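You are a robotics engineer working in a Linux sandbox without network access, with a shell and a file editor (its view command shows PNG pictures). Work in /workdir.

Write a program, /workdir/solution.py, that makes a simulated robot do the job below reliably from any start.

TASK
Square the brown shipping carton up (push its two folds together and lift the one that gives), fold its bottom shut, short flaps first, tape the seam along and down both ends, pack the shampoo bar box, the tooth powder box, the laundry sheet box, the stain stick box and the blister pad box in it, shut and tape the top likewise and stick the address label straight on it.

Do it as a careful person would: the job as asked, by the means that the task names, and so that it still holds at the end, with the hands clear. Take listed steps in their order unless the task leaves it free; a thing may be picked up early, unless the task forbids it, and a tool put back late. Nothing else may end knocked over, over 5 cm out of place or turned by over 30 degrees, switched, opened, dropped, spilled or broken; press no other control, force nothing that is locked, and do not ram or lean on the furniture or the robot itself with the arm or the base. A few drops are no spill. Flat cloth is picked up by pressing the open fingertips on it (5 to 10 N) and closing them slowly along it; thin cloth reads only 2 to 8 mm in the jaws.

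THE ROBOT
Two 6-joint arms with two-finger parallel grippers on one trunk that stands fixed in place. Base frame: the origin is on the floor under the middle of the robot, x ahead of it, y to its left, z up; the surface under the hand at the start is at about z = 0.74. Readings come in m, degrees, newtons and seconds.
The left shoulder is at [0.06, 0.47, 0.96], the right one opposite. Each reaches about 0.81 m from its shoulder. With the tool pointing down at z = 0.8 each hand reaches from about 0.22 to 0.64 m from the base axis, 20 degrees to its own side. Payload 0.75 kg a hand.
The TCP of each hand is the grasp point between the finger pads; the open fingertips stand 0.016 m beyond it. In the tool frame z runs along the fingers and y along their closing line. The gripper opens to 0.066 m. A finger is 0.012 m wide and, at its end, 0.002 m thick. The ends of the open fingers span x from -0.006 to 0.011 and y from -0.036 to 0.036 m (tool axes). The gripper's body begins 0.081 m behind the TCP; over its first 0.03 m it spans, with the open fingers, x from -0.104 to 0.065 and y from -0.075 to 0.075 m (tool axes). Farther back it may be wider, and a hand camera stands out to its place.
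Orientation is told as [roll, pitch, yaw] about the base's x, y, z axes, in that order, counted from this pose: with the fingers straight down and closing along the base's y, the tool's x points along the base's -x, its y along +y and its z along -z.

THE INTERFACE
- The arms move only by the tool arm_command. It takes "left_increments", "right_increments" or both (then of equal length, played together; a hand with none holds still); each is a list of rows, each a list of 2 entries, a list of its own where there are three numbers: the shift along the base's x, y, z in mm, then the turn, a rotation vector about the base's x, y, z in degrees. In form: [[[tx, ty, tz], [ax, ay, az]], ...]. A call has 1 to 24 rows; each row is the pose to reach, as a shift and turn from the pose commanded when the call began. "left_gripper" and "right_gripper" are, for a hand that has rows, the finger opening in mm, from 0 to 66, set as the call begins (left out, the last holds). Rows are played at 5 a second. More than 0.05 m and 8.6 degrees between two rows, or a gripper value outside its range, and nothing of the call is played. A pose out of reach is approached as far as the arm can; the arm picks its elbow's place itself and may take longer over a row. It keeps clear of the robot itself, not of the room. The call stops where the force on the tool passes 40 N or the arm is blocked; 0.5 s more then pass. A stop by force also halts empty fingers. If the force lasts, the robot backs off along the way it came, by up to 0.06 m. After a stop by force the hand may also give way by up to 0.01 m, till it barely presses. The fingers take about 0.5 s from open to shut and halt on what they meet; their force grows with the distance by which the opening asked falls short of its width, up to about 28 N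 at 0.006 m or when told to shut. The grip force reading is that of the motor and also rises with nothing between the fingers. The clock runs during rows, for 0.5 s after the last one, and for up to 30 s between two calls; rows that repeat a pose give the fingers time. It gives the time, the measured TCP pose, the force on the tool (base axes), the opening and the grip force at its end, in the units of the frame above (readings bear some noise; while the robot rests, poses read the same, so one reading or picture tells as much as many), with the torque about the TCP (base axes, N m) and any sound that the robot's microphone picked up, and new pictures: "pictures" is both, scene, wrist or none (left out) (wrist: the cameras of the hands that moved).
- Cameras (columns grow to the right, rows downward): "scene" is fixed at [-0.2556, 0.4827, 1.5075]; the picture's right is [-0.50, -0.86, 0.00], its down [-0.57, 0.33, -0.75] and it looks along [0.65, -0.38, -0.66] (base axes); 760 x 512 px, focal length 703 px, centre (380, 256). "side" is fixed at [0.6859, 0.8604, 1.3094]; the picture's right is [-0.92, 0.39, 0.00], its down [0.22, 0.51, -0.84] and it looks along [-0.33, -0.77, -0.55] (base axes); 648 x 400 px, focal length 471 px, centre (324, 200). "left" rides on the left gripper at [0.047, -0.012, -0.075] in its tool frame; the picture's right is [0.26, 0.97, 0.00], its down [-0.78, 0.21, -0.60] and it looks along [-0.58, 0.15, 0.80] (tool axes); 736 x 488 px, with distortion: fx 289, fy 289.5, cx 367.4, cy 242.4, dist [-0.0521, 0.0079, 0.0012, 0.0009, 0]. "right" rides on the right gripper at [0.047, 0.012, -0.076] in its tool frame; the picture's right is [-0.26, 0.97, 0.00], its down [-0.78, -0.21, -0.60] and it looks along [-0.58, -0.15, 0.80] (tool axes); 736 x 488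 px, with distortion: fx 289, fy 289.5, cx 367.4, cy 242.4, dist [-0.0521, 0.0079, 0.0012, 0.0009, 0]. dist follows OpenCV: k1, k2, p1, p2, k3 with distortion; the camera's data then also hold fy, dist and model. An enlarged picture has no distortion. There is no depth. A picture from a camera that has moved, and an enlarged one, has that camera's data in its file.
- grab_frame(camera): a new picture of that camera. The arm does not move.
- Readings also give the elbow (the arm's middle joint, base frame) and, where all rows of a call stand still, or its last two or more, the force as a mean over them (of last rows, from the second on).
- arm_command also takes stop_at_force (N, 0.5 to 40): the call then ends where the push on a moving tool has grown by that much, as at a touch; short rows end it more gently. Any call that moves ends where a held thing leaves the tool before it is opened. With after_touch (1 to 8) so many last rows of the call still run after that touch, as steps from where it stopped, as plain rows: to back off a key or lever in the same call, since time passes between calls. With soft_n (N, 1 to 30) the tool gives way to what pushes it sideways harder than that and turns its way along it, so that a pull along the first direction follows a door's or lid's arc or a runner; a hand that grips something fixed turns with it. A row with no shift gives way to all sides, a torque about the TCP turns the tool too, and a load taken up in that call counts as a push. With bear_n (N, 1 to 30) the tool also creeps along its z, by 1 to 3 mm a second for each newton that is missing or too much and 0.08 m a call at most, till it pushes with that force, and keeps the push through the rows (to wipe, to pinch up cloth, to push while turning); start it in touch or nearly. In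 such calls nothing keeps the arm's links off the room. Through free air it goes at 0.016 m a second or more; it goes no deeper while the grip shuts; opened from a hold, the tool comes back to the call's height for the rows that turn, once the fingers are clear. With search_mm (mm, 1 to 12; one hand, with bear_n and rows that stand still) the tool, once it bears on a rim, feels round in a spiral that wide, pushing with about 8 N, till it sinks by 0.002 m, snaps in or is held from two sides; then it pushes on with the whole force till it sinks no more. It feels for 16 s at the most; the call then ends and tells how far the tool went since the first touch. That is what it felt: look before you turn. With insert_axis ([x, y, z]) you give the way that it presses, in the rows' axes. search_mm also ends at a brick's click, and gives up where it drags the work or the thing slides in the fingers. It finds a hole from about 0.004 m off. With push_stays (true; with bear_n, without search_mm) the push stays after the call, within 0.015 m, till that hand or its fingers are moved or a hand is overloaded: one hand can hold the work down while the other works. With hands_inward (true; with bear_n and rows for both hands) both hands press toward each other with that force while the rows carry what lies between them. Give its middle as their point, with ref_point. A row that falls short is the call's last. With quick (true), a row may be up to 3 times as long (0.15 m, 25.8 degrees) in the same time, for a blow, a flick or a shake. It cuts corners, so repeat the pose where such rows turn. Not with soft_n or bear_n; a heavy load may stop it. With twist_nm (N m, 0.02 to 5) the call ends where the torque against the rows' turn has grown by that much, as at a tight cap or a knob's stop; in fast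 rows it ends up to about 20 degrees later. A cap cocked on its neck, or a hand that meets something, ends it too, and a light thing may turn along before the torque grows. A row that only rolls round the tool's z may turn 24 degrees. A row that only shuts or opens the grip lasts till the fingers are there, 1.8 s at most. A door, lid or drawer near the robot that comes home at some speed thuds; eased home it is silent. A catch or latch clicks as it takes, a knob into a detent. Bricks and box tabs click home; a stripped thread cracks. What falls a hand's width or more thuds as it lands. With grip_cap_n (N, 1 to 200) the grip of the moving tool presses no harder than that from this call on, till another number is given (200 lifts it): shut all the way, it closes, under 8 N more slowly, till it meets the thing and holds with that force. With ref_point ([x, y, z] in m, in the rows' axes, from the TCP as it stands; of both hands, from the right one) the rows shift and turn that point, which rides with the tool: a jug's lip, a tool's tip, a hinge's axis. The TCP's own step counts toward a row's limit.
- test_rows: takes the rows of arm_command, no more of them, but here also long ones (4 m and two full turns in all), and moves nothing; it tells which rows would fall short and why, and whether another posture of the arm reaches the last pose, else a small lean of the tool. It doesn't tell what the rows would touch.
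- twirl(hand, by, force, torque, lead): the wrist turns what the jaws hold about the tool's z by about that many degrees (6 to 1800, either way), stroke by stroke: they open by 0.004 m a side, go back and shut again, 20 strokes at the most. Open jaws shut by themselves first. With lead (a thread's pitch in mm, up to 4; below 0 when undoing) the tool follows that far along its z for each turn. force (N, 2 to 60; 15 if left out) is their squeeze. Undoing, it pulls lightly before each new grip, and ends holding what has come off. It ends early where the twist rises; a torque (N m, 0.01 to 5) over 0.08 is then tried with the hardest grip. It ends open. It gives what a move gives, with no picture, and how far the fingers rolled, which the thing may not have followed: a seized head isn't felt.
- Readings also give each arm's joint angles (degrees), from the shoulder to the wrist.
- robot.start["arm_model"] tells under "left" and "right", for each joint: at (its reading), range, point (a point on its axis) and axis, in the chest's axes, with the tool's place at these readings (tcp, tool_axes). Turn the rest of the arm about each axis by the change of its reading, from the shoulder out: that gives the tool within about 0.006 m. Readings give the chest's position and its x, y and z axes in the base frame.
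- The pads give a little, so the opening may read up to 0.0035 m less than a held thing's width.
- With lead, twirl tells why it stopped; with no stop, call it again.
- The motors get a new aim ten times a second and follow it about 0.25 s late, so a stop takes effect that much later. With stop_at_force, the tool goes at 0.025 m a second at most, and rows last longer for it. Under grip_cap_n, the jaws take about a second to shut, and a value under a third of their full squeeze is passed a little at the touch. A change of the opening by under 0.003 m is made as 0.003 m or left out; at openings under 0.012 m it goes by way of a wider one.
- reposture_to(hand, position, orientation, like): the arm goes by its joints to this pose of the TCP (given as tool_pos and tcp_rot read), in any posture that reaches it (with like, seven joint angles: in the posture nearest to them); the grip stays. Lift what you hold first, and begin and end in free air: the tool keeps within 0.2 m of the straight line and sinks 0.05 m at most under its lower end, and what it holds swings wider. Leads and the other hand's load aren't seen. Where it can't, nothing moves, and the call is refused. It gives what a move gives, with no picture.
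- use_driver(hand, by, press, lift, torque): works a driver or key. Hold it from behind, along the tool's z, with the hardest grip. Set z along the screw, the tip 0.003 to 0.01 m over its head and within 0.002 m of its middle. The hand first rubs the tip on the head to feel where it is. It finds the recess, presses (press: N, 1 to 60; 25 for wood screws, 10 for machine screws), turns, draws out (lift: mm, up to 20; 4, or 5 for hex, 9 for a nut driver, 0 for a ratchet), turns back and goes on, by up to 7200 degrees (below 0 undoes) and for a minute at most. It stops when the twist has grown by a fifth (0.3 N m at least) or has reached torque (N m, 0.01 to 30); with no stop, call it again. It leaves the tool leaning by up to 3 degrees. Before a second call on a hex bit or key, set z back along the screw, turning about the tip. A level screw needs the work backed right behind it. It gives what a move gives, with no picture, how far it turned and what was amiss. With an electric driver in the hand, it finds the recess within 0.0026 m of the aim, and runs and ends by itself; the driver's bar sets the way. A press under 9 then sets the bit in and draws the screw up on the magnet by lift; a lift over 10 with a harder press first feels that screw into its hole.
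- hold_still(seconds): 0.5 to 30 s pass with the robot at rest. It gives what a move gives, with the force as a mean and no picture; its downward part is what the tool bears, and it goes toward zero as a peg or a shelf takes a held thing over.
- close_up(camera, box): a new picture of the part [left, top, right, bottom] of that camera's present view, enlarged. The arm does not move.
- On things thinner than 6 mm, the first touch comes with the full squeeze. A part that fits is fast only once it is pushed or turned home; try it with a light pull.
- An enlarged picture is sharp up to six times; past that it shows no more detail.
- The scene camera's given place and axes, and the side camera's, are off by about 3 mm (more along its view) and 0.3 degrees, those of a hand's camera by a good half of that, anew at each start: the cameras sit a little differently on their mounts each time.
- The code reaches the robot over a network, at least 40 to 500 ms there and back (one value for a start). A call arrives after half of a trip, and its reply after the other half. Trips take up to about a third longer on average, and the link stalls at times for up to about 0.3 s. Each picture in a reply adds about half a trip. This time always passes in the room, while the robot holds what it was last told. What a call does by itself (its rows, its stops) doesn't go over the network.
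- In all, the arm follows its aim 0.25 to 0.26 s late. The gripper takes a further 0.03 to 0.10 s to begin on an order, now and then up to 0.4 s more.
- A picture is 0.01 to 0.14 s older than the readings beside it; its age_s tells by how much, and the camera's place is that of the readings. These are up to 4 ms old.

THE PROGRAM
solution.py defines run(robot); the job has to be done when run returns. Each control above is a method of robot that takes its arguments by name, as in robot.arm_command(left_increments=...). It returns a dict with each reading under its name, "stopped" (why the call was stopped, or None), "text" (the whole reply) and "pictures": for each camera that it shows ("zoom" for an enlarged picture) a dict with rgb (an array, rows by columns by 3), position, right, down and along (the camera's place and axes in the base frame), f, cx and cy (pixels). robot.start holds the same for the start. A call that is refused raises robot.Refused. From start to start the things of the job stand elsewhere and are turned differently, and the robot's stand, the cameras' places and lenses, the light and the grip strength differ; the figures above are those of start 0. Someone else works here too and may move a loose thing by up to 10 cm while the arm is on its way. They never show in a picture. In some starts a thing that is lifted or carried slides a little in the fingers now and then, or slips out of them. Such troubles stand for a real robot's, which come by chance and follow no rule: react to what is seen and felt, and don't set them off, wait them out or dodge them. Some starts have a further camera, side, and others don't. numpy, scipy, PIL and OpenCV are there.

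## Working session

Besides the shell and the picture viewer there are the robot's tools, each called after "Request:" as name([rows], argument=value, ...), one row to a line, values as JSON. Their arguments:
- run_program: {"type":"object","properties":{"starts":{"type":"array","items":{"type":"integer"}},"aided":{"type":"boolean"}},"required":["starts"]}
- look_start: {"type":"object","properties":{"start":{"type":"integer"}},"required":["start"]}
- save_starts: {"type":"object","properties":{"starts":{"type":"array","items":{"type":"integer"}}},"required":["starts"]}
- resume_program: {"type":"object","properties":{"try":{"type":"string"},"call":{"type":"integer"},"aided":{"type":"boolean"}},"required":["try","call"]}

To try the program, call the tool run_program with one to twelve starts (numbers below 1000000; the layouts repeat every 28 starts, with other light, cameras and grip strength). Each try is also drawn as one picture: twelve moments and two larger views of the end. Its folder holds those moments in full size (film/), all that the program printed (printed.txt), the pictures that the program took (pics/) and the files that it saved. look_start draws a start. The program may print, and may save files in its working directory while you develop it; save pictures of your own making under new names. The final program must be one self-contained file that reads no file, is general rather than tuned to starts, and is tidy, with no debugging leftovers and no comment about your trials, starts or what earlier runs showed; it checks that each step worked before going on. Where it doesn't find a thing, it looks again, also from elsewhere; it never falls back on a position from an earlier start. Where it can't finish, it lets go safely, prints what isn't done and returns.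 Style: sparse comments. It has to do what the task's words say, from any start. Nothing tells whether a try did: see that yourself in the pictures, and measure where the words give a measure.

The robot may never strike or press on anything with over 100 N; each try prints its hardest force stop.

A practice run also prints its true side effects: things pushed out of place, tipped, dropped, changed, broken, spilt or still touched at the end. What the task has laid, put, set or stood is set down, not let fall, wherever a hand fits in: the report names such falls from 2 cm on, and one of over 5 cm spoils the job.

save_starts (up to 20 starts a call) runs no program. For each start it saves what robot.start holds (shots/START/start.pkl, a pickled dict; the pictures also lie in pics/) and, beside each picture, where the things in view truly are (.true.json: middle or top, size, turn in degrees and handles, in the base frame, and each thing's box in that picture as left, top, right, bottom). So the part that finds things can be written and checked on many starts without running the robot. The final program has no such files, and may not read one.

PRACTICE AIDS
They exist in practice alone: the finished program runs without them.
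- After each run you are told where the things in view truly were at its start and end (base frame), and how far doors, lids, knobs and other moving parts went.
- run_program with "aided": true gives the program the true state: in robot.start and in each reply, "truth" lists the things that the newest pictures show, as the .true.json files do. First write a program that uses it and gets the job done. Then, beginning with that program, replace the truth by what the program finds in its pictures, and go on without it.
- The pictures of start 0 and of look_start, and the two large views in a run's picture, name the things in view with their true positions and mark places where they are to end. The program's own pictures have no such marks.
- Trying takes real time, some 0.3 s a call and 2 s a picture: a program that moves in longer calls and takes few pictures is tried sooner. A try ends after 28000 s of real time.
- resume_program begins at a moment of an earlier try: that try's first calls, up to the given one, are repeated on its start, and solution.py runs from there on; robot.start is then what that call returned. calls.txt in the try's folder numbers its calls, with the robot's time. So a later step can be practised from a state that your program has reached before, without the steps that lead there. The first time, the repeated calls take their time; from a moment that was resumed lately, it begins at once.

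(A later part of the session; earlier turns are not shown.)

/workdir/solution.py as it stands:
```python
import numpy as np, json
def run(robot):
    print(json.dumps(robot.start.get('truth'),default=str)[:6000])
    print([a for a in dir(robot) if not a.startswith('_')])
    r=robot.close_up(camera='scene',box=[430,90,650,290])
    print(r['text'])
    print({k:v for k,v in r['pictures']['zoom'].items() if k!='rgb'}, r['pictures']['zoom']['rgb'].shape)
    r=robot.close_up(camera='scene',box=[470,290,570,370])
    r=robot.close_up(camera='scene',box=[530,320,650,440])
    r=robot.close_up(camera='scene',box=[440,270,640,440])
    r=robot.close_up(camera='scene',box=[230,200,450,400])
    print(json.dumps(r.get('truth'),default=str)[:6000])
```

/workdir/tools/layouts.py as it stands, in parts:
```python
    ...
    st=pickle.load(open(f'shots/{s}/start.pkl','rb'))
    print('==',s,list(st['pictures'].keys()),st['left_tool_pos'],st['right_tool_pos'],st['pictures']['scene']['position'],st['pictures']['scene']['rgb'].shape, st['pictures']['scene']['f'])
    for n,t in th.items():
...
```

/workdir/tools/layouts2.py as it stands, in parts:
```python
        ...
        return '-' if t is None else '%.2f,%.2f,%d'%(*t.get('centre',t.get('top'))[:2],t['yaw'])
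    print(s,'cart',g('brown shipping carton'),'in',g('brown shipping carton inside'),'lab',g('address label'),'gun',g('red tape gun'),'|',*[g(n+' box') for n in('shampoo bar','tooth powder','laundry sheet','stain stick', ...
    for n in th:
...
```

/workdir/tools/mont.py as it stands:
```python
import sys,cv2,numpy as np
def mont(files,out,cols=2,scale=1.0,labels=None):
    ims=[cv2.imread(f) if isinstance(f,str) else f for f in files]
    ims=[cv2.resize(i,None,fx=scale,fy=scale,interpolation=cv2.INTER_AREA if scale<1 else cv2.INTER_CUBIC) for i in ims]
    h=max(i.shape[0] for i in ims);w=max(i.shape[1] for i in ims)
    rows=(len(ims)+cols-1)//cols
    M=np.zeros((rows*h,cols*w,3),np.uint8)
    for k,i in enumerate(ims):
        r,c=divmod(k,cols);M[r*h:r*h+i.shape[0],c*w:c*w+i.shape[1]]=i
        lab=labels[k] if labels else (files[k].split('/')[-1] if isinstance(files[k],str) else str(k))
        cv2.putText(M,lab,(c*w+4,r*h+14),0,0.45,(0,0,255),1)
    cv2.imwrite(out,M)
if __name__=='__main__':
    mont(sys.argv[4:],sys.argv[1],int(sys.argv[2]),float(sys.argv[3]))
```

View /workdir/runs/003_start7/pics/001_zoom.png

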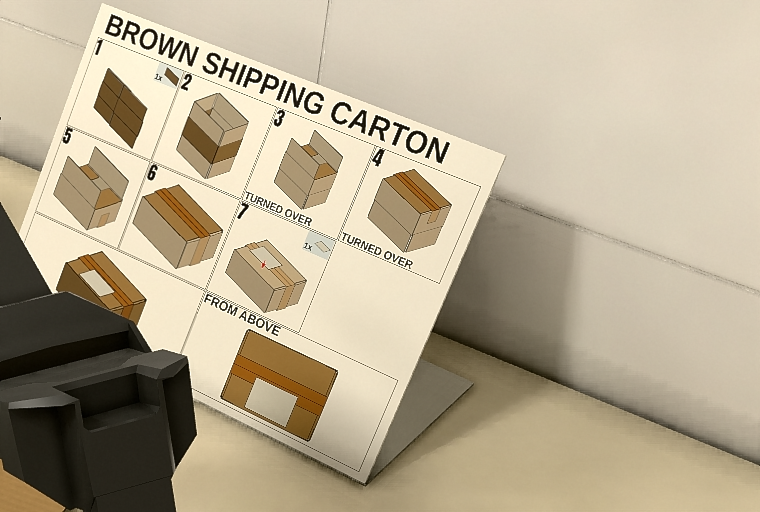

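View /workdir/view/m0.png

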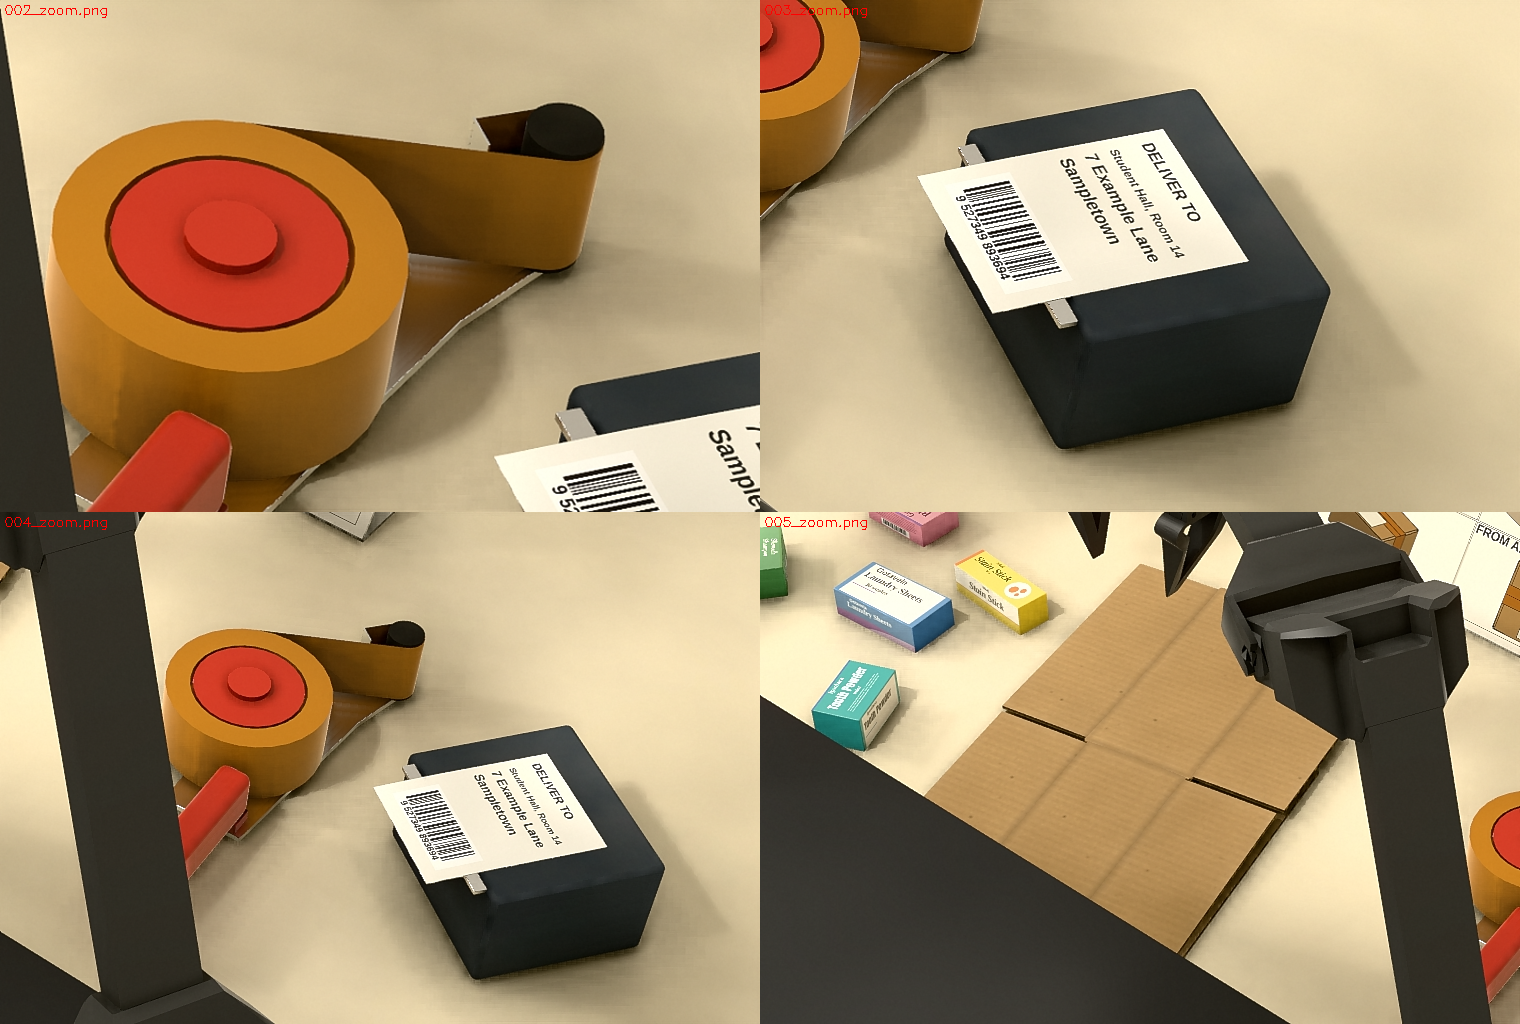

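View /workdir/runs/003_start7/film.png

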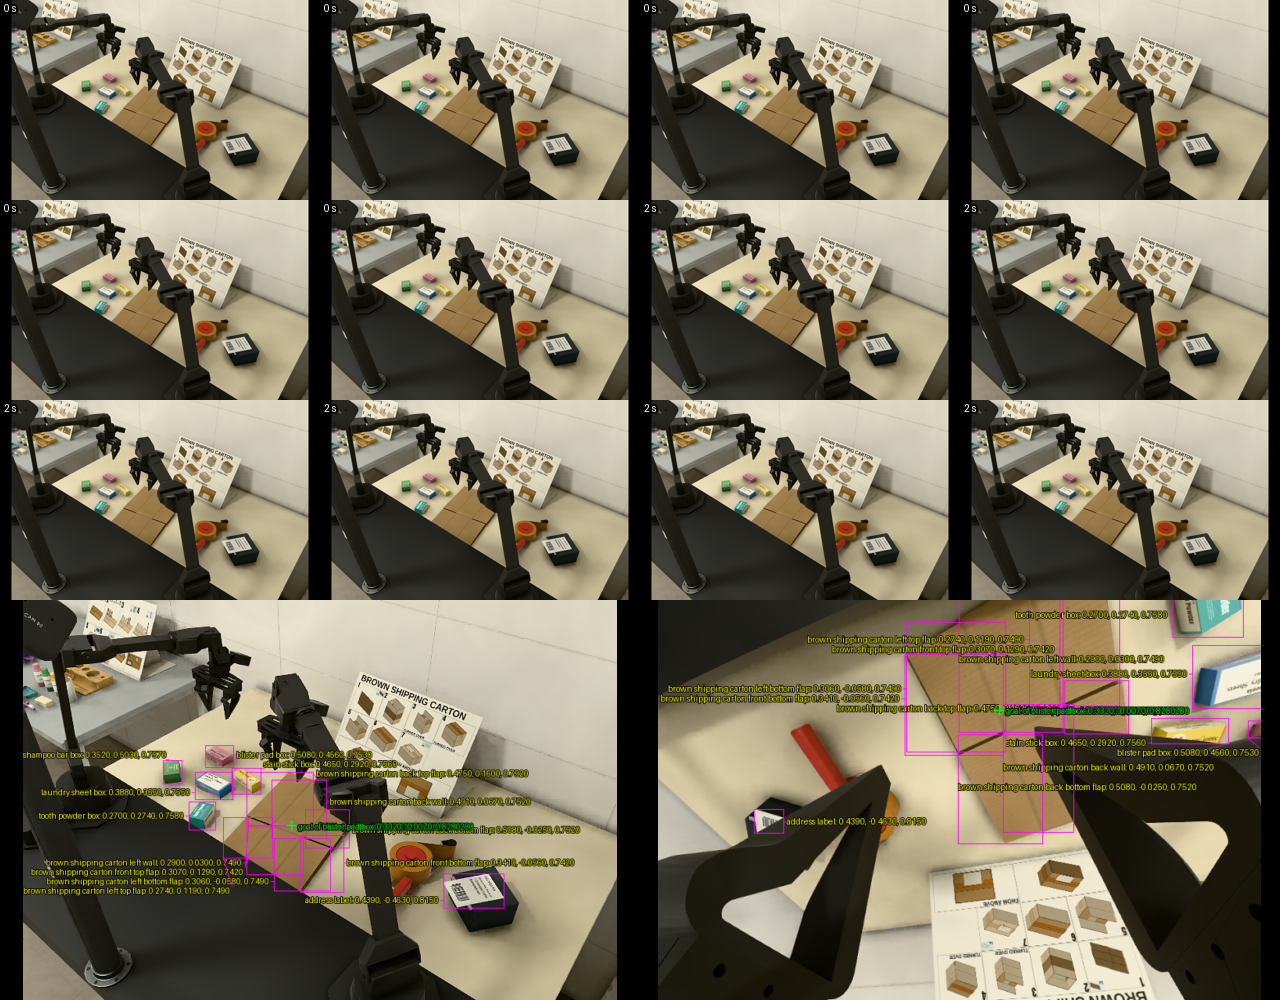

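```bash
cd /workdir; mkdir -p src exp; python3 -m pip list 2>/dev/null | head -40; cat > src/a_base.py <<'E'
import numpy as np
import cv2
from scipy.optimize import least_squares, minimize
from scipy.spatial.transform import Rotation

X, Y, Z = np.eye(3)
TOOL0 = np.diag([-1.0, 1.0, -1.0])
HANDS = ("left", "right")


def vec(*a):
    return np.array(a, float)


def unit(v):
    v = np.asarray(v, float)
    return v / (np.linalg.norm(v) + 1e-12)


def norm(v):
    return float(np.linalg.norm(v))


def rot(axis, degrees):
    return Rotation.from_rotvec(unit(axis) * np.radians(degrees)).as_matrix()


def rotvec(R):
    return Rotation.from_matrix(R).as_rotvec(degrees=True)


def from_rotvec(v):
    return Rotation.from_rotvec(np.array(v, float), degrees=True).as_matrix()


def wrap(a, period=360.0):
    return (a + period / 2) % period - period / 2


def heading(v):
    return float(np.degrees(np.arctan2(v[1], v[0])))


def toward(azimuth, dip=0.0):
    a, d = np.radians([azimuth, dip])
    return vec(np.cos(a) * np.cos(d), np.sin(a) * np.cos(d), -np.sin(d))


class Pose:
    def __init__(self, p, R=None):
        self.p = np.array(p, float)
        self.R = np.eye(3) if R is None else np.array(R, float)

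    def __matmul__(self, o):
        if isinstance(o, Pose):
            return Pose(self.p + self.R @ o.p, self.R @ o.R)
        return np.asarray(o, float) @ self.R.T + self.p

    def inv(self):
        return Pose(-self.R.T @ self.p, self.R.T)

    def moved(self, d):
        return Pose(self.p + d, self.R)

    def turned(self, axis, degrees, about=None):
        R = rot(axis, degrees)
        c = self.p if about is None else np.asarray(about, float)
        return Pose(c + R @ (self.p - c), R @ self.R)

    def blend(self, o, s):
        return Pose(self.p + s * (o.p - self.p), from_rotvec(s * rotvec(o.R @ self.R.T)) @ self.R)

    def gap(self, o):
        return norm(o.p - self.p), norm(rotvec(o.R @ self.R.T))


def aim(fingers, closing):
    """Tool axes with z along `fingers` and y as near to `closing` as can be."""
    z = unit(fingers)
    y = unit(np.asarray(closing, float) - z * np.dot(closing, z))
    return np.column_stack([np.cross(y, z), y, z])


def from_rpy(rpy):
    return Rotation.from_euler("xyz", rpy, degrees=True).as_matrix() @ TOOL0


def to_rpy(R):
    return Rotation.from_matrix(R @ TOOL0).as_euler("xyz", degrees=True)
E
cat > src/b_arm.py <<'E'


class Chain:
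    """One arm's kinematics, taken from the robot's own description."""

    def __init__(self, model, chest):
        keep = [0, 1, 3, 4, 5, 6]
        self.at = np.array(model["at"])[keep]
        self.range = np.array(model["range"])[keep]
        self.point = np.array(model["point"])[keep] + chest
        self.axis = np.array([unit(a) for a in np.array(model["axis"])[keep]])
        self.tool = Pose(np.array(model["tcp"]) + chest, Rotation.from_matrix(np.array(model["tool_axes"]).T).as_matrix())
        self.shoulder, elbow, wrist = self.point[1], self.point[2], self.point[4]
        self.upper, self.fore, self.hand = norm(elbow - self.shoulder), norm(wrist - elbow), norm(self.tool.p - wrist)
        self.side = self.axis[0][2]
        self.crank = np.degrees(np.arccos((elbow - self.shoulder)[2] / self.upper))
        self.crank *= np.sign(np.dot(elbow - self.shoulder, toward(self.side * self.at[0])))
        self.crank -= self.at[1]

    def solve(self, pose, near=None):
        """Joint angles for a tool pose and their margin to the limits (degrees; below 0: out of reach)."""
        w = pose.p - self.hand * pose.R[:, 2] - self.shoulder
        azimuth, d = heading(w), norm(w)
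        c = (d * d - self.upper ** 2 - self.fore ** 2) / (2 * self.upper * self.fore)
        bend = np.degrees(np.arccos(np.clip(c, -1, 1)))
        lean = np.degrees(np.arctan2(np.hypot(w[0], w[1]), w[2]))
        lean -= np.degrees(np.arctan2(self.fore * np.sin(np.radians(bend)), self.upper + self.fore * np.cos(np.radians(bend))))
        local = (rot(Z, azimuth) @ rot(Y, lean + bend)).T @ pose.R
        b = np.degrees(np.arccos(np.clip(local[2, 2], -1, 1)))
        a = heading(local[:, 2])
        best = None
        for roll, pitch in ((a, b), (wrap(a + 180), -b)):
            spin = heading(((rot(Z, roll) @ rot(Y, pitch)).T @ local)[:, 0])
            q = vec(self.side * azimuth, lean - self.crank, bend + self.crank, self.side * roll, pitch, self.side * spin)
            if near is not None:
                q[[3, 5]] = near[[3, 5]] + wrap(q[[3, 5]] - near[[3, 5]])
            cost = abs(q[3]) if near is None else np.abs(q - near)[3:].sum()
            if best is None or cost < best[0]:
                best = cost, q
        q = best[1]
        margin = min((q - self.range[:, 0]).min(), (self.range[:, 1] - q).min(), (self.upper + self.fore - d) * 1000)
        return q, margin

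    def forward(self, q):
        T = Pose(vec(0, 0, 0))
        for k in range(6):
            T = T @ Pose(vec(0, 0, 0)).turned(self.axis[k], q[k] - self.at[k], self.point[k])
        return T @ self.tool
E
cat > exp/dev.py <<'E'


import json, pickle, time
np.set_printoptions(precision=4, suppress=True, linewidth=200)


class Dev:
    def __init__(s, robot):
        s.r = robot
        s.last = robot.start
        s.n = 0
        s.cmd = {h: s.pose(h) for h in HANDS}
        s.truth = {}
        s.take(robot.start)
        s.log = []

    def take(s, r):
        for t in r.get('truth') or []:
            s.truth[t['name'].replace('brown shipping carton', 'C').strip()] = t
        if 'left_tool_pos' in r:
            s.last = r
        return r

    def pose(s, h):
        return Pose(s.last[h + '_tool_pos'], from_rpy(s.last[h + '_tcp_rot']))

    def show(s, tag=''):
        r = s.last
        out = '[%d] %s t=%.1f stop=%s' % (s.n, tag, r['t'], r.get('stopped'))
        for h in HANDS:
            p = s.pose(h)
            out += '\n     %s p=%s d=%s dr=%s F=%s w=%.4f g=%.1f q=%s' % (h[0], p.p, np.round((p.p - s.cmd[h].p) * 1000, 1), np.round(rotvec(p.R @ s.cmd[h].R.T), 1), r[h + '_ft_force'], r[h + '_gripper_width'], r[h + '_grip_force'], np.round(np.delete(r[h + '_joint angles'], 2)).astype(int))
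        extra = [l for l in r['text'].split('\n') if not l.startswith(('left_', 'right_', 'chest', 't:'))]
        if extra: out += '\n     ' + ' | '.join(extra)[:400]
        print(out)

    def go(s, left=None, right=None, step=0.03, turn=7.0, lg=None, rg=None, hold=0, tag='', quiet=False, **kw):
        paths = {h: ([p] if isinstance(p, Pose) else list(p)) for h, p in (('left', left), ('right', right)) if p is not None}
        for h, g in (('left', lg), ('right', rg)):
            if g is not None and h not in paths: paths[h] = [s.cmd[h]]
        n = max(len(p) for p in paths.values())
        for h in paths: paths[h] = [s.cmd[h]] + paths[h] + [paths[h][-1]] * (n - len(paths[h]))
        rows = {h: [] for h in paths}
        for k in range(n):
            m = max(1, *[int(np.ceil(max(p[k].gap(p[k + 1])[0] / step, p[k].gap(p[k + 1])[1] / turn) - 1e-6)) for p in paths.values()])
            for h, p in paths.items(): rows[h] += [p[k].blend(p[k + 1], (i + 1) / m) for i in range(m)]
        for h in rows: rows[h] += [rows[h][-1]] * hold
        N = len(next(iter(rows.values())))
        pics = kw.pop('pictures', None)
        for a in range(0, N, 24):
            args = dict(kw)
            if pics and a + 24 >= N: args['pictures'] = pics
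            for h in rows:
                c = s.cmd[h]
                args[h + '_increments'] = [[((p.p - c.p) * 1000).tolist(), rotvec(p.R @ c.R.T).tolist()] for p in rows[h][a:a + 24]]
            if lg is not None and a == 0: args['left_gripper'] = lg
            if rg is not None and a == 0: args['right_gripper'] = rg
            r = s.take(s.r.arm_command(**args)); s.n += 1
            for h in rows: s.cmd[h] = rows[h][a:a + 24][-1]
            if r['stopped']:
                s.show(tag)
                for h in rows: s.cmd[h] = s.pose(h)
                return r
        if not quiet: s.show(tag)
        return r

    def settle(s, left=None, right=None, n=1, **kw):
        for _ in range(n):
            a = {}
            for h, p in (('left', left), ('right', right)):
                if p is not None:
                    m = s.pose(h); c = s.cmd[h]
                    a[h] = Pose(c.p + p.p - m.p, p.R @ m.R.T @ c.R)
            r = s.go(**a, **kw)
        return r

    def grab(s, cam):
        s.n += 1
        return s.take(s.r.grab_frame(camera=cam))

    def zoom(s, cam, c, half):
        p = s.cams[cam]
        d = np.array(c) - p['position']; z = d @ p['along']
        u, v = p['cx'] + p['f'] * (d @ p['right']) / z, p['cy'] + p['f'] * (d @ p['down']) / z
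        H, W = p['rgb'].shape[:2]
        hh = p['f'] * half / z; hw = hh * W / H
        s.n += 1
        return s.take(s.r.close_up(camera=cam, box=[int(max(0, u - hw)), int(max(0, v - hh)), int(min(W, u + hw)), int(min(H, v + hh))]))

    def parts(s):
        print('     parts:', {k[2:].replace(' flap', '').replace('bottom', 'b').replace('top', 't'): t['now'] for k, t in sorted(s.truth.items()) if 'now' in t}, {k: (t.get('centre', t.get('top')), t['yaw'], t.get('tilt')) for k, t in s.truth.items() if k in ('C', 'red tape gun')})
E
cat > build.sh <<'E'
#!/bin/bash
# usage: build.sh exp/file.py  (dev build)
cd /workdir; cat src/a_base.py src/b_arm.py exp/dev.py "$@" > solution.py; python3 -m py_compile solution.py
E
chmod +x build.sh
cat > tools/t_ik.py <<'E'
import pickle
exec(open('src/a_base.py').read()+open('src/b_arm.py').read())
np.set_printoptions(precision=3,suppress=True)
st=pickle.load(open('shots/0/start.pkl','rb'))
for h in HANDS:
    c=Chain(st['arm_model'][h],np.array(st['chest position']))
    print(c.upper,c.fore,c.hand,c.crank,c.side)
    print(c.solve(Pose(st[h+'_tool_pos'],from_rpy(st[h+'_tcp_rot']))),c.at)
    for k in range(3):
        q=c.at+np.random.uniform(-25,25,6)
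        print(q,c.solve(c.forward(q)))
E
python3 tools/t_ik.py
```

```text
0.3058031229402341 0.3000517455373323 0.1997200290406548 11.221302502840139 -0.9999999999989999
(array([ 12.207,  -8.611, 103.56 ,   0.07 ,  85.854,  12.101]), np.float64(40.14588018014115)) [ 12.17  -8.67 103.68   0.07  85.8   12.03]
[ 17.375 -32.542  85.331 -18.827  64.196   0.982] (array([ 17.355, -32.571,  85.359, -18.807,  64.141,   1.007]), np.float64(61.85852645657549))
[ 22.586  -8.833 111.539   0.22   86.297   8.226] (array([ 22.587,  -8.865, 111.547,   0.211,  86.271,   8.264]), np.float64(39.72909284642394))
[  0.125  10.573  92.651  -1.367 102.599  19.125] (array([  0.131,  10.543,  92.66 ,  -1.385, 102.574,  19.164]), np.float64(23.426257765825454))
0.3058647576952924 0.29996036404831894 0.1998335557407713 11.216378255547362 0.9999999999989999
(array([56.163, 36.828, 46.584, -0.007, 97.669, 55.958]), np.float64(28.330700226220927)) [56.16 36.85 46.53  0.05 97.69 55.86]
[47.02  26.625 54.189 14.225 97.054 37.402] (array([47.023, 26.616, 54.201, 14.194, 97.015, 37.443]), np.float64(28.98514123397105))
[ 55.233  20.039  52.325 -12.986  74.917  58.39 ] (array([ 55.246,  20.033,  52.336, -13.033,  74.889,  58.456]), 38.58389670508211)
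[ 75.258  18.182  50.817 -14.187 110.615  40.823] (array([ 75.267,  18.173,  50.828, -14.223, 110.578,  40.864]), np.float64(15.422172306956014))
```

```bash
cd /workdir; cat > exp/e1.py <<'E'
def run(robot):
    d=Dev(robot); d.cams=robot.start['pictures']
    d.show('start')
    d.zoom('scene',[0.46,-0.25,0.77],0.12)
    d.zoom('scene',[0.58,-0.27,0.77],0.05)
    d.zoom('side',[0.46,-0.25,0.77],0.12)
    d.zoom('scene',[0.44,0.08,0.75],0.2)
    # wrist camera above the gun
    R=aim(toward(0,125),Y)
    d.go(right=Pose([0.45,-0.26,1.0],R),pictures='wrist',tag='over gun')
    d.go(right=Pose([0.45,-0.26,1.0],R),tag='again')
    print(d.truth.get('red tape gun'))
    R=aim(toward(0,110),Y)
    d.go(right=Pose([0.56,-0.26,0.87],R),pictures='both',tag='over nose')
    R=aim(toward(0,70),Y)
    d.go(right=Pose([0.45,-0.26,0.9],R),pictures='wrist',tag='over nose')
    print(d.truth.get('red tape gun'))
E
./build.sh exp/e1.py
```

```text
(no output)
```

Request:
run_program(starts=[8], aided=true)

```text
start 8: the program ran to its end; ended at 9 s after 8 calls; force stops 0; side effects: none; picture: runs/004_start8/film.png
truly, at the start (base frame, m): brown shipping carton middle [0.444, 0.15, 0.742], turned -113.0 degrees; shampoo bar box middle [0.274, 0.347, 0.757], turned -158.0 degrees; brown shipping carton inside top [0.403, 0.167, 0.828], turned -113.0 degrees; tooth powder box middle [0.365, 0.501, 0.758], turned 77.0 degrees; laundry sheet box middle [0.465, 0.393, 0.755], turned -105.0 degrees; stain stick box middle [0.631, 0.135, 0.756], turned -147.0 degrees; blister pad box middle [0.568, 0.437, 0.753], turned -170.0 degrees; address label middle [0.471, -0.408, 0.815], turned -109.0 degrees; brown shipping carton back bottom flap middle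 [0.291, 0.03, 0.752], turned to 0.0 degrees (shut 90.0, open 0.0); brown shipping carton back wall middle [0.378, -0.007, 0.752], turned to 178.0 degrees (shut 90.0, open 0.0); brown shipping carton right wall middle [0.364, -0.039, 0.745], turned to 2.0 degrees (shut 90.0, open 0.0); brown shipping carton back top flap middle [0.464, -0.043, 0.752], turned to 0.0 degrees (shut 90.0, open 0.0); brown shipping carton front bottom flap middle [0.357, 0.186, 0.742], turned to 0.0 degrees (shut 90.0, open 0.0); brown shipping carton left bottom flap middle [0.375, 0.217, 0.749], turned to 0.0 degrees (shut 90.0, open 0.0); brown shipping carton left wall middle [0.458, 0.182, 0.749], turned to 2.0 degrees (shut 90.0, open 0.0); brown shipping carton front top flap middle [0.53, 0.113, 0.742], turned to 0.0 degrees (shut 90.0, open 0.0)
truly, at the end (base frame, m): brown shipping carton middle [0.444, 0.15, 0.742], turned -113.0 degrees; shampoo bar box middle [0.274, 0.347, 0.757], turned -158.0 degrees; brown shipping carton inside top [0.403, 0.167, 0.828], turned -113.0 degrees; tooth powder box middle [0.365, 0.501, 0.758], turned 77.0 degrees; laundry sheet box middle [0.465, 0.393, 0.755], turned -105.0 degrees; stain stick box middle [0.631, 0.135, 0.756], turned -147.0 degrees; blister pad box middle [0.568, 0.437, 0.753], turned -170.0 degrees; address label middle [0.471, -0.408, 0.815], turned -109.0 degrees; red tape gun middle [0.471, -0.243, 0.769], turned -3.0 degrees; label feeder middle [0.495, -0.417, 0.777], turned -109.0 degrees; brown shipping carton right top flap middle [0.447, -0.074, 0.745], turned to -0.0 degrees (shut 90.0, open 0.0); brown shipping carton back top flap middle [0.464, -0.043, 0.752], turned to 0.0 degrees (shut 90.0, open 0.0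); brown shipping carton right wall middle [0.364, -0.039, 0.745], turned to 2.0 degrees (shut 90.0, open 0.0); brown shipping carton back wall middle [0.378, -0.007, 0.752], turned to 178.0 degrees (shut 90.0, open 0.0); brown shipping carton right bottom flap middle [0.281, -0.004, 0.745], turned to -0.0 degrees (shut 90.0, open 0.0); brown shipping carton left bottom flap middle [0.375, 0.217, 0.749], turned to 0.0 degrees (shut 90.0, open 0.0)
truly, parts that move: brown shipping carton back bottom flap turns from 90 (shut) to 0 (open) degrees: 0 at the start, 0 to 0 on the way, 0 at the end; brown shipping carton back wall turns from 90 (shut) to 0 (open) degrees: 178 at the start, 178 to 178 on the way, 178 at the end; brown shipping carton right wall turns from 90 (shut) to 0 (open) degrees: 2 at the start, 2 to 2 on the way, 2 at the end; brown shipping carton back top flap turns from 90 (shut) to 0 (open) degrees: 0 at the start, 0 to 0 on the way, 0 at the end; brown shipping carton front bottom flap turns from 90 (shut) to 0 (open) degrees: 0 at the start, 0 to 0 on the way, 0 at the end; brown shipping carton left bottom flap turns from 90 (shut) to 0 (open) degrees: 0 at the start, 0 to 0 on the way, 0 at the end; brown shipping carton left wall turns from 90 (shut) to 0 (open) degrees: 2 at the start, 2 to 2 on the way, 2 at the end; brown shipping carton front top flap turns from 90 (shut) to 0 (open) degrees: 0 at the start, 0 to 0 on the way, 0 at the end
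[0] start t=0.0 stop=None
     l p=[0.3409 0.3871 1.0416] d=[0. 0. 0.] dr=[0. 0. 0.] F=[0.1, 0.3, 0.3] w=0.0660 g=0.1 q=[ 16 -12 107   0  86  16]
     r p=[0.2875 0.0157 0.9981] d=[0. 0. 0.] dr=[0. 0. 0.] F=[-0.2, -1.4, -0.4] w=0.0660 g=0.1 q=[ 65  42  37   0 102  65]
[5] over gun t=4.0 stop=None
     l p=[0.3407 0.3874 1.0414] d=[-0.2  0.3 -0.2] dr=[ 0.1 -0.  -0. ] F=[2.1, 0.4, 1.8] w=0.0660 g=0.1 q=[ 16 -12 107   0  86  16]
     r p=[ 0.4472 -0.2565  1.0042] d=[-2.8  3.5  4.2] dr=[ 0.6 -0.5 -1.1] F=[-14.7, -5.7, -4.0] w=0.0660 g=0.0 q=[ 23  42  44  17 125  30]
     right hand out of reach, approached as far as the arm can: row 11 (row 11: joint 5 at its end (1 is at the shoulder); short by 0.005 m and 1.0 degrees) | right joints allow a turn about the tool's z of: [140.0, -200.0]
[6] again t=4.9 stop=None
     l p=[0.3407 0.3874 1.0414] d=[-0.2  0.3 -0.2] dr=[ 0.1 -0.  -0. ] F=[1.6, 0.0, 0.7] w=0.0660 g=0.0 q=[ 16 -12 107   0  86  16]
     r p=[ 0.4473 -0.2565  1.0043] d=[-2.7  3.5  4.3] dr=[ 0.6 -0.5 -1. ] F=[-12.0, -5.1, -1.4] w=0.0660 g=0.1 q=[ 23  42  44  17 126  30]
     right joints allow a turn about the tool's z of: [140.0, -200.0]
{'name': 'red tape gun', 'centre': [0.471, -0.243, 0.769], 'size': [0.307, 0.125, 0.058], 'yaw': -3.0, 'tilt': 0, 'foot_top_z': [0.74, 0.798], 'handles': [[0.376, -0.256, 0.769]]}
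[7] over nose t=6.8 stop=None
     l p=[0.3407 0.3874 1.0413] d=[-0.2  0.3 -0.3] dr=[ 0.1 -0.  -0. ] F=[1.4, -0.4, 1.2] w=0.0660 g=0.0 q=[ 16 -12 107   0  86  16]
     r p=[ 0.5494 -0.2545  0.878 ] d=[-10.6   5.5   8. ] dr=[ 1.1  0.  -0.3] F=[-4.4, -1.2, 1.1] w=0.0660 g=0.0 q=[ 21  67  14   9 117  24]
     right hand out of reach, approached as far as the arm can: row 6 (row 6: joint 2 at its end (1 is at the shoulder); short by 0.005 m and 0.0 degrees) | right joints allow a turn about the tool's z of: [150.0, -190.0]
[8] over nose t=9.3 stop=None
     l p=[0.3407 0.3874 1.0412] d=[-0.2  0.3 -0.4] dr=[ 0.1 -0.  -0. ] F=[1.1, -0.4, 1.4] w=0.0660 g=0.0 q=[ 16 -12 107   0  86  16]
     r p=[ 0.4385 -0.2563  0.9018] d=[-11.5   3.7   1.8] dr=[0.4 0.9 0.4] F=[8.3, 5.5, -0.5] w=0.0660 g=0.1 q=[ 34  12 109 -14  44  43]
     right joints allow a turn about the tool's z of: [130.0, -210.0]
{'name': 'red tape gun', 'centre': [0.471, -0.243, 0.769], 'size': [0.307, 0.125, 0.058], 'yaw': -3.0, 'tilt': 0, 'foot_top_z': [0.74, 0.798], 'handles': [[0.376, -0.256, 0.769]]}
```

```bash
cd /workdir; cat > tools/pics.py <<'E'
import sys,glob,os; sys.path.insert(0,'/workdir/tools')
from mont import *
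# usage: pics.py run cols scale [pattern ...]
run=sys.argv[1]
if run=='last': run=sorted(glob.glob('/workdir/runs/*'),key=lambda p:int(os.path.basename(p).split('_')[0]))[-1]
elif not os.path.isdir(run): run=glob.glob('/workdir/runs/%03d_*'%int(run))[0]
pats=sys.argv[4:] or ['*']
f=[]
for p in pats: f+=[x for x in sorted(glob.glob(f'{run}/pics/{p}.png')+glob.glob(f'{run}/{p}.png')+glob.glob(f'{run}/{p}.jpg')) if ('/000_' not in x or p.startswith('000')) and not x.endswith('film.png') and x not in f]
print(run,[os.path.basename(x) for x in f])
mont(f,'/workdir/view/m.png',int(sys.argv[2]),float(sys.argv[3]))
E
python3 tools/pics.py last 2 1 '00[1-4]*'; cp view/m.png view/m0.png;  python3 tools/pics.py last 2 1 '00[5-9]*'
```

```text
/workdir/runs/004_start8 ['001_zoom.png', '002_zoom.png', '003_zoom.png', '004_zoom.png']
/workdir/runs/004_start8 ['005_right.png', '007_right.png', '007_scene.png', '008_right.png']
```

View /workdir/view/m0.png

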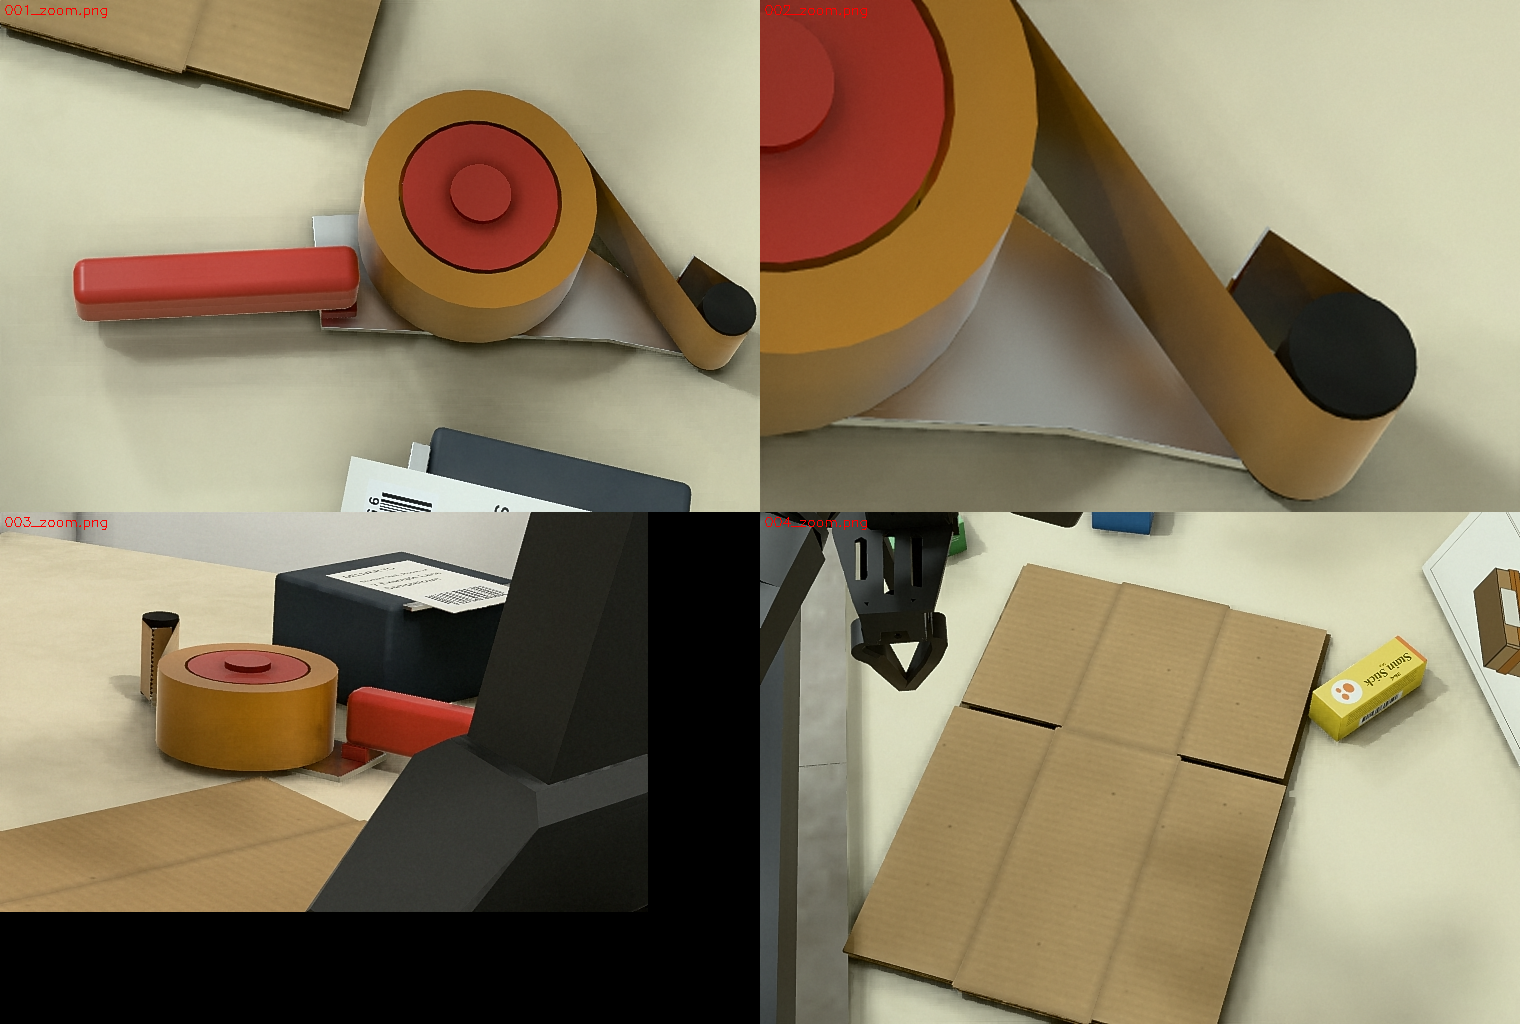

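View /workdir/view/m.png

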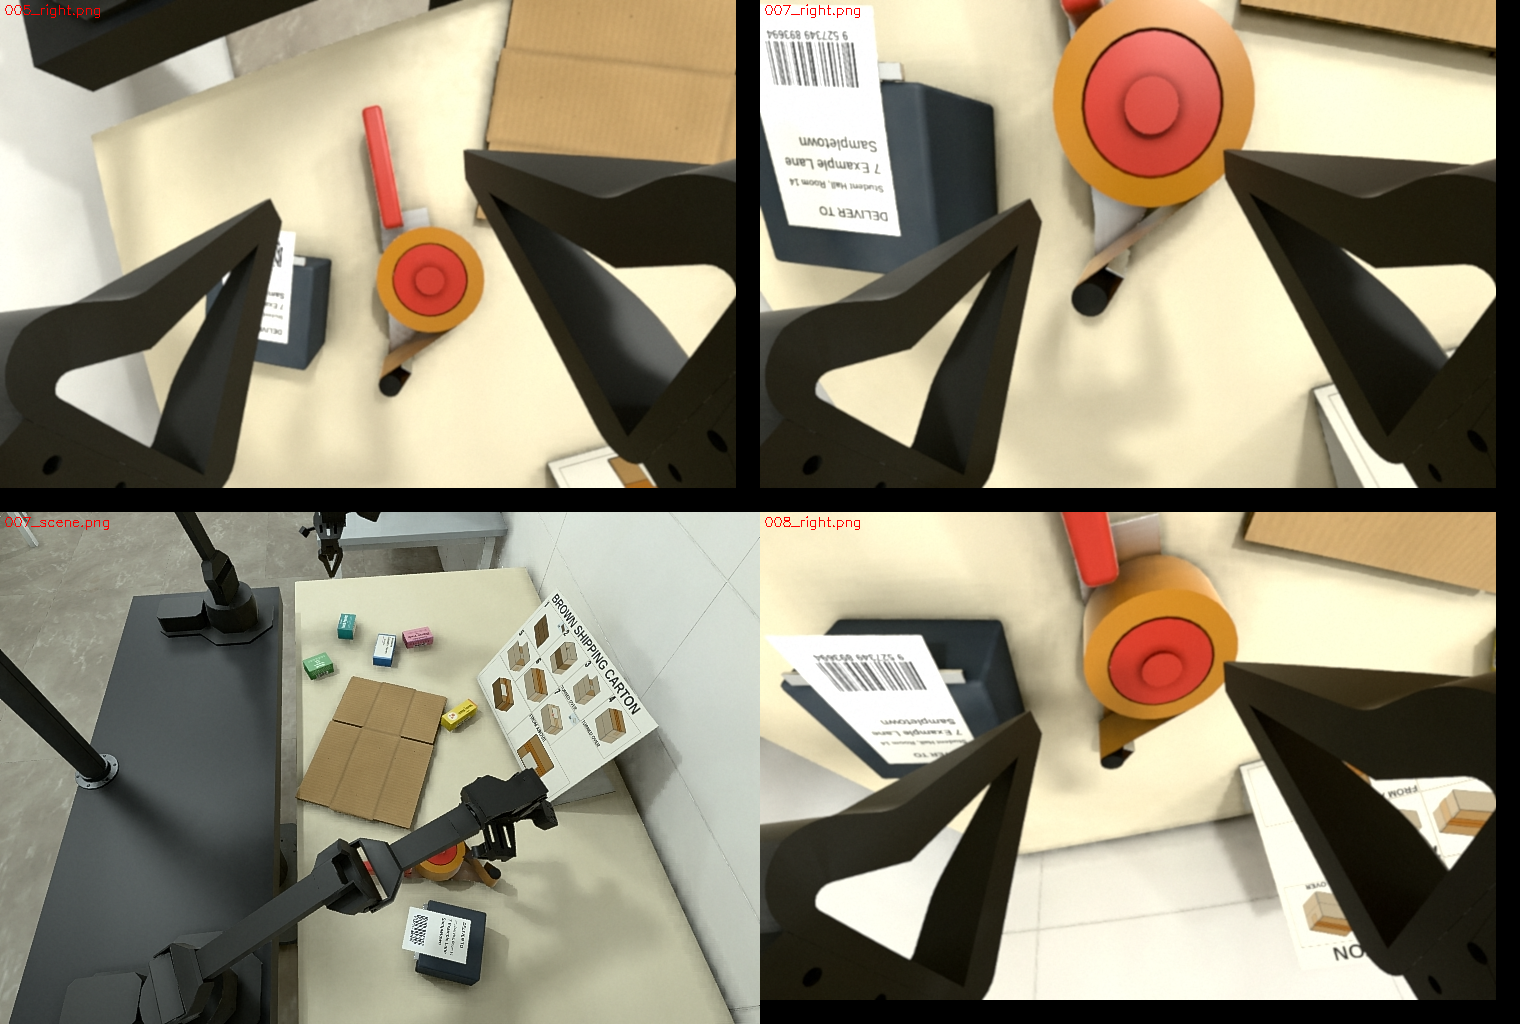

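```bash
cd /workdir; cat > exp/e2.py <<'E'
def run(robot):
    d=Dev(robot); d.cams=robot.start['pictures']
    C=d.truth['C']; c0=vec(*C['centre'][:2],0.74); e=toward(C['yaw']); a=np.cross(Z,e)
    def tool(sign,dip):  # fingers point along sign*e, camera mount up/forward
        z=sign*e*np.cos(np.radians(dip))-Z*np.sin(np.radians(dip))
        return aim(z,np.cross(Z,sign*e))
    def at(tip,R): return Pose(tip-R@vec(0,0,0.016),R)
    fl=c0-0.12*e; h=c0+0.12*e; fr=h+0.168*e
    RL=tool(1,60); RR=tool(-1,70)
    d.go(left=at(fl-0.02*e+0.1*Z,RL),right=at(fr+0.02*e+0.1*Z,RR),tag='over')
    d.go(left=at(fl-0.02*e+0.03*Z,RL),right=at(fr+0.02*e+0.03*Z,RR),tag='near',step=0.02)
    for k in range(6):
        d.go(left=d.cmd['left'].moved(-0.006*Z),right=d.cmd['right'].moved(-0.006*Z),hold=2,tag='down')
    d.zoom('scene',fr+0.03*Z,0.07)
    d.zoom('side',fl+0.03*Z,0.07)
    d.go(left=d.cmd['left'].moved(0.004*Z),right=d.cmd['right'].moved(0.004*Z),hold=2,tag='up')
    for k in range(6):
        d.go(left=d.cmd['left'].moved(0.005*e),right=d.cmd['right'].moved(-0.005*e),hold=2,tag='in')
        d.grab('side'); d.parts()
    d.zoom('scene',fr+0.03*Z,0.07)
    d.zoom('side',fl+0.03*Z,0.07)
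E
./build.sh exp/e2.py
```

```text
(no output)
```

Request:
run_program(starts=[0], aided=true)

```text
start 0: the program ran to its end; ended at 21 s after 25 calls; force stops 0; side effects: none; picture: runs/005_start0/film.png
truly, at the start (base frame, m): brown shipping carton middle [0.451, 0.082, 0.742], turned -99.0 degrees; shampoo bar box middle [0.273, 0.3, 0.757], turned -28.0 degrees; brown shipping carton inside top [0.407, 0.089, 0.828], turned -99.0 degrees; tooth powder box middle [0.384, 0.282, 0.758], turned -41.0 degrees; laundry sheet box middle [0.294, 0.47, 0.755], turned -89.0 degrees; stain stick box middle [0.493, 0.265, 0.756], turned -157.0 degrees; blister pad box middle [0.45, 0.438, 0.753], turned -33.0 degrees; address label middle [0.521, -0.453, 0.815], turned -78.0 degrees; brown shipping carton back bottom flap middle [0.333, -0.072, 0.752], turned to 0.0 degrees (shut 90.0, open 0.0); brown shipping carton back wall middle [0.426, -0.086, 0.752], turned to 178.0 degrees (shut 90.0, open 0.0); brown shipping carton right bottom flap middle [0.332, -0.107, 0.745], turned to -0.0 degrees (shut 90.0, open 0.0); brown shipping carton front bottom flap middle [0.359, 0.096, 0.742], turned to 0.0 degrees (shut 90.0, open 0.0); brown shipping carton back top flap middle [0.519, -0.1, 0.752], turned to 0.0 degrees (shut 90.0, open 0.0); brown shipping carton left bottom flap middle [0.368, 0.13, 0.749], turned to 0.0 degrees (shut 90.0, open 0.0); brown shipping carton left wall middle [0.457, 0.117, 0.749], turned to 2.0 degrees (shut 90.0, open 0.0); brown shipping carton front top flap middle [0.544, 0.068, 0.742], turned to 0.0 degrees (shut 90.0, open 0.0)
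truly, at the end (base frame, m): brown shipping carton middle [0.451, 0.082, 0.742], turned -99.0 degrees; shampoo bar box middle [0.273, 0.3, 0.757], turned -28.0 degrees; brown shipping carton inside top [0.407, 0.089, 0.828], turned -99.0 degrees; tooth powder box middle [0.384, 0.282, 0.758], turned -41.0 degrees; laundry sheet box middle [0.294, 0.47, 0.755], turned -89.0 degrees; stain stick box middle [0.493, 0.265, 0.756], turned -157.0 degrees; blister pad box middle [0.45, 0.438, 0.753], turned -33.0 degrees; address label middle [0.521, -0.453, 0.815], turned -78.0 degrees; brown shipping carton right wall middle [0.421, -0.121, 0.745], turned to 2.0 degrees (shut 90.0, open 0.0); brown shipping carton left wall middle [0.457, 0.117, 0.749], turned to 2.0 degrees (shut 90.0, open 0.0); brown shipping carton back wall middle [0.426, -0.086, 0.752], turned to 178.0 degrees (shut 90.0, open 0.0); brown shipping carton right bottom flap middle [0.332, -0.107, 0.745], turned to -0.0 degrees (shut 90.0, open 0.0); brown shipping carton left top flap middle [0.546, 0.103, 0.749], turned to 0.0 degrees (shut 90.0, open 0.0); brown shipping carton left bottom flap middle [0.368, 0.13, 0.749], turned to 0.0 degrees (shut 90.0, open 0.0); red tape gun middle [0.512, -0.302, 0.769], turned -3.0 degrees; brown shipping carton back top flap middle [0.519, -0.1, 0.752], turned to 0.0 degrees (shut 90.0, open 0.0)
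truly, parts that move: brown shipping carton back bottom flap turns from 90 (shut) to 0 (open) degrees: 0 at the start, 0 to 0 on the way, 0 at the end; brown shipping carton back wall turns from 90 (shut) to 0 (open) degrees: 178 at the start, 178 to 178 on the way, 178 at the end; brown shipping carton right bottom flap turns from 90 (shut) to 0 (open) degrees: -0 at the start, -0 to -0 on the way, -0 at the end; brown shipping carton front bottom flap turns from 90 (shut) to 0 (open) degrees: 0 at the start, 0 to 0 on the way, 0 at the end; brown shipping carton back top flap turns from 90 (shut) to 0 (open) degrees: 0 at the start, 0 to 0 on the way, 0 at the end; brown shipping carton left bottom flap turns from 90 (shut) to 0 (open) degrees: 0 at the start, 0 to 0 on the way, 0 at the end; brown shipping carton left wall turns from 90 (shut) to 0 (open) degrees: 2 at the start, 2 to 2 on the way, 2 at the end; brown shipping carton front top flap turns from 90 (shut) to 0 (open) degrees: 0 at the start, 0 to 0 on the way, 0 at the end
=[ 27  30 114  36  31 -81]
     left joints allow a turn about the tool's z of: [60.0, -280.0] | right joints allow a turn about the tool's z of: [250.0, -90.0]
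     parts: {'back b': 0.0, 'back t': 0.0, 'back wall': 178.0, 'front b': 0.0, 'front t': 0.0, 'left b': 0.0, 'left t': 0.0, 'left wall': 2.0, 'right b': -0.0} {'C': ([0.451, 0.082, 0.742], -99.0, 0), 'red tape gun': ([0.512, -0.302, 0.769], -3.0, 0)}
[18] in t=18.4 stop=None
     l p=[0.4741 0.2281 0.758 ] d=[ 3.1 19.7  6.1] dr=[-0.6  1.7  1.9] F=[-16.3, 14.4, 21.3] w=0.0633 g=0.1 q=[  18   42   94   43   48 -109]
     r p=[ 0.4033 -0.2254  0.7617] d=[ -1.8 -17.5   8.7] dr=[ 0.5  3.2 -2.8] F=[-18.8, -18.0, 23.4] w=0.0635 g=0.1 q=[ 27  30 113  35  31 -80]
     left joints allow a turn about the tool's z of: [60.0, -280.0] | right joints allow a turn about the tool's z of: [250.0, -90.0]
     parts: {'back b': 0.0, 'back t': 0.0, 'back wall': 178.0, 'front b': 0.0, 'front t': 0.0, 'left b': 0.0, 'left t': 0.0, 'left wall': 2.0, 'right b': -0.0} {'C': ([0.451, 0.082, 0.742], -99.0, 0), 'red tape gun': ([0.512, -0.302, 0.769], -3.0, 0)}
[20] in t=19.7 stop=None
     l p=[0.4746 0.2276 0.7582] d=[ 4.4 24.1  6.3] dr=[-0.5  1.9  2.4] F=[-21.4, 19.3, 23.6] w=0.0630 g=0.1 q=[  18   42   94   43   48 -108]
     r p=[ 0.4085 -0.2216  0.7618] d=[  2.6 -18.7   8.8] dr=[ 0.5  2.6 -2.9] F=[-12.1, -14.5, 17.0] w=0.0648 g=0.0 q=[ 28  31 112  34  31 -79]
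     left joints allow a turn about the tool's z of: [60.0, -280.0] | right joints allow a turn about the tool's z of: [250.0, -90.0]
     parts: {'back b': 0.0, 'back t': 0.0, 'back wall': 178.0, 'front b': 0.0, 'front t': 0.0, 'left b': 0.0, 'left t': 0.0, 'left wall': 2.0, 'right b': -0.0} {'C': ([0.451, 0.082, 0.742], -99.0, 0), 'red tape gun': ([0.512, -0.302, 0.769], -3.0, 0)}
[22] in t=20.9 stop=None
     l p=[0.4768 0.2255 0.7581] d=[ 7.3 27.   6.2] dr=[-0.4  1.6  3. ] F=[-17.1, 17.2, 22.9] w=0.0635 g=0.0 q=[  18   42   93   43   48 -108]
     r p=[ 0.4123 -0.2166  0.7615] d=[  5.6 -18.6   8.5] dr=[ 0.5  2.1 -2.8] F=[-6.8, -12.0, 11.5] w=0.0658 g=0.1 q=[ 28  31 111  34  31 -78]
     left joints allow a turn about the tool's z of: [60.0, -280.0] | right joints allow a turn about the tool's z of: [250.0, -90.0]
     parts: {'back b': 0.0, 'back t': 0.0, 'back wall': 178.0, 'front b': 0.0, 'front t': 0.0, 'left b': 0.0, 'left t': 0.0, 'left wall': 2.0, 'right b': -0.0} {'C': ([0.451, 0.082, 0.742], -99.0, 0), 'red tape gun': ([0.512, -0.302, 0.769], -3.0, 0)}
```

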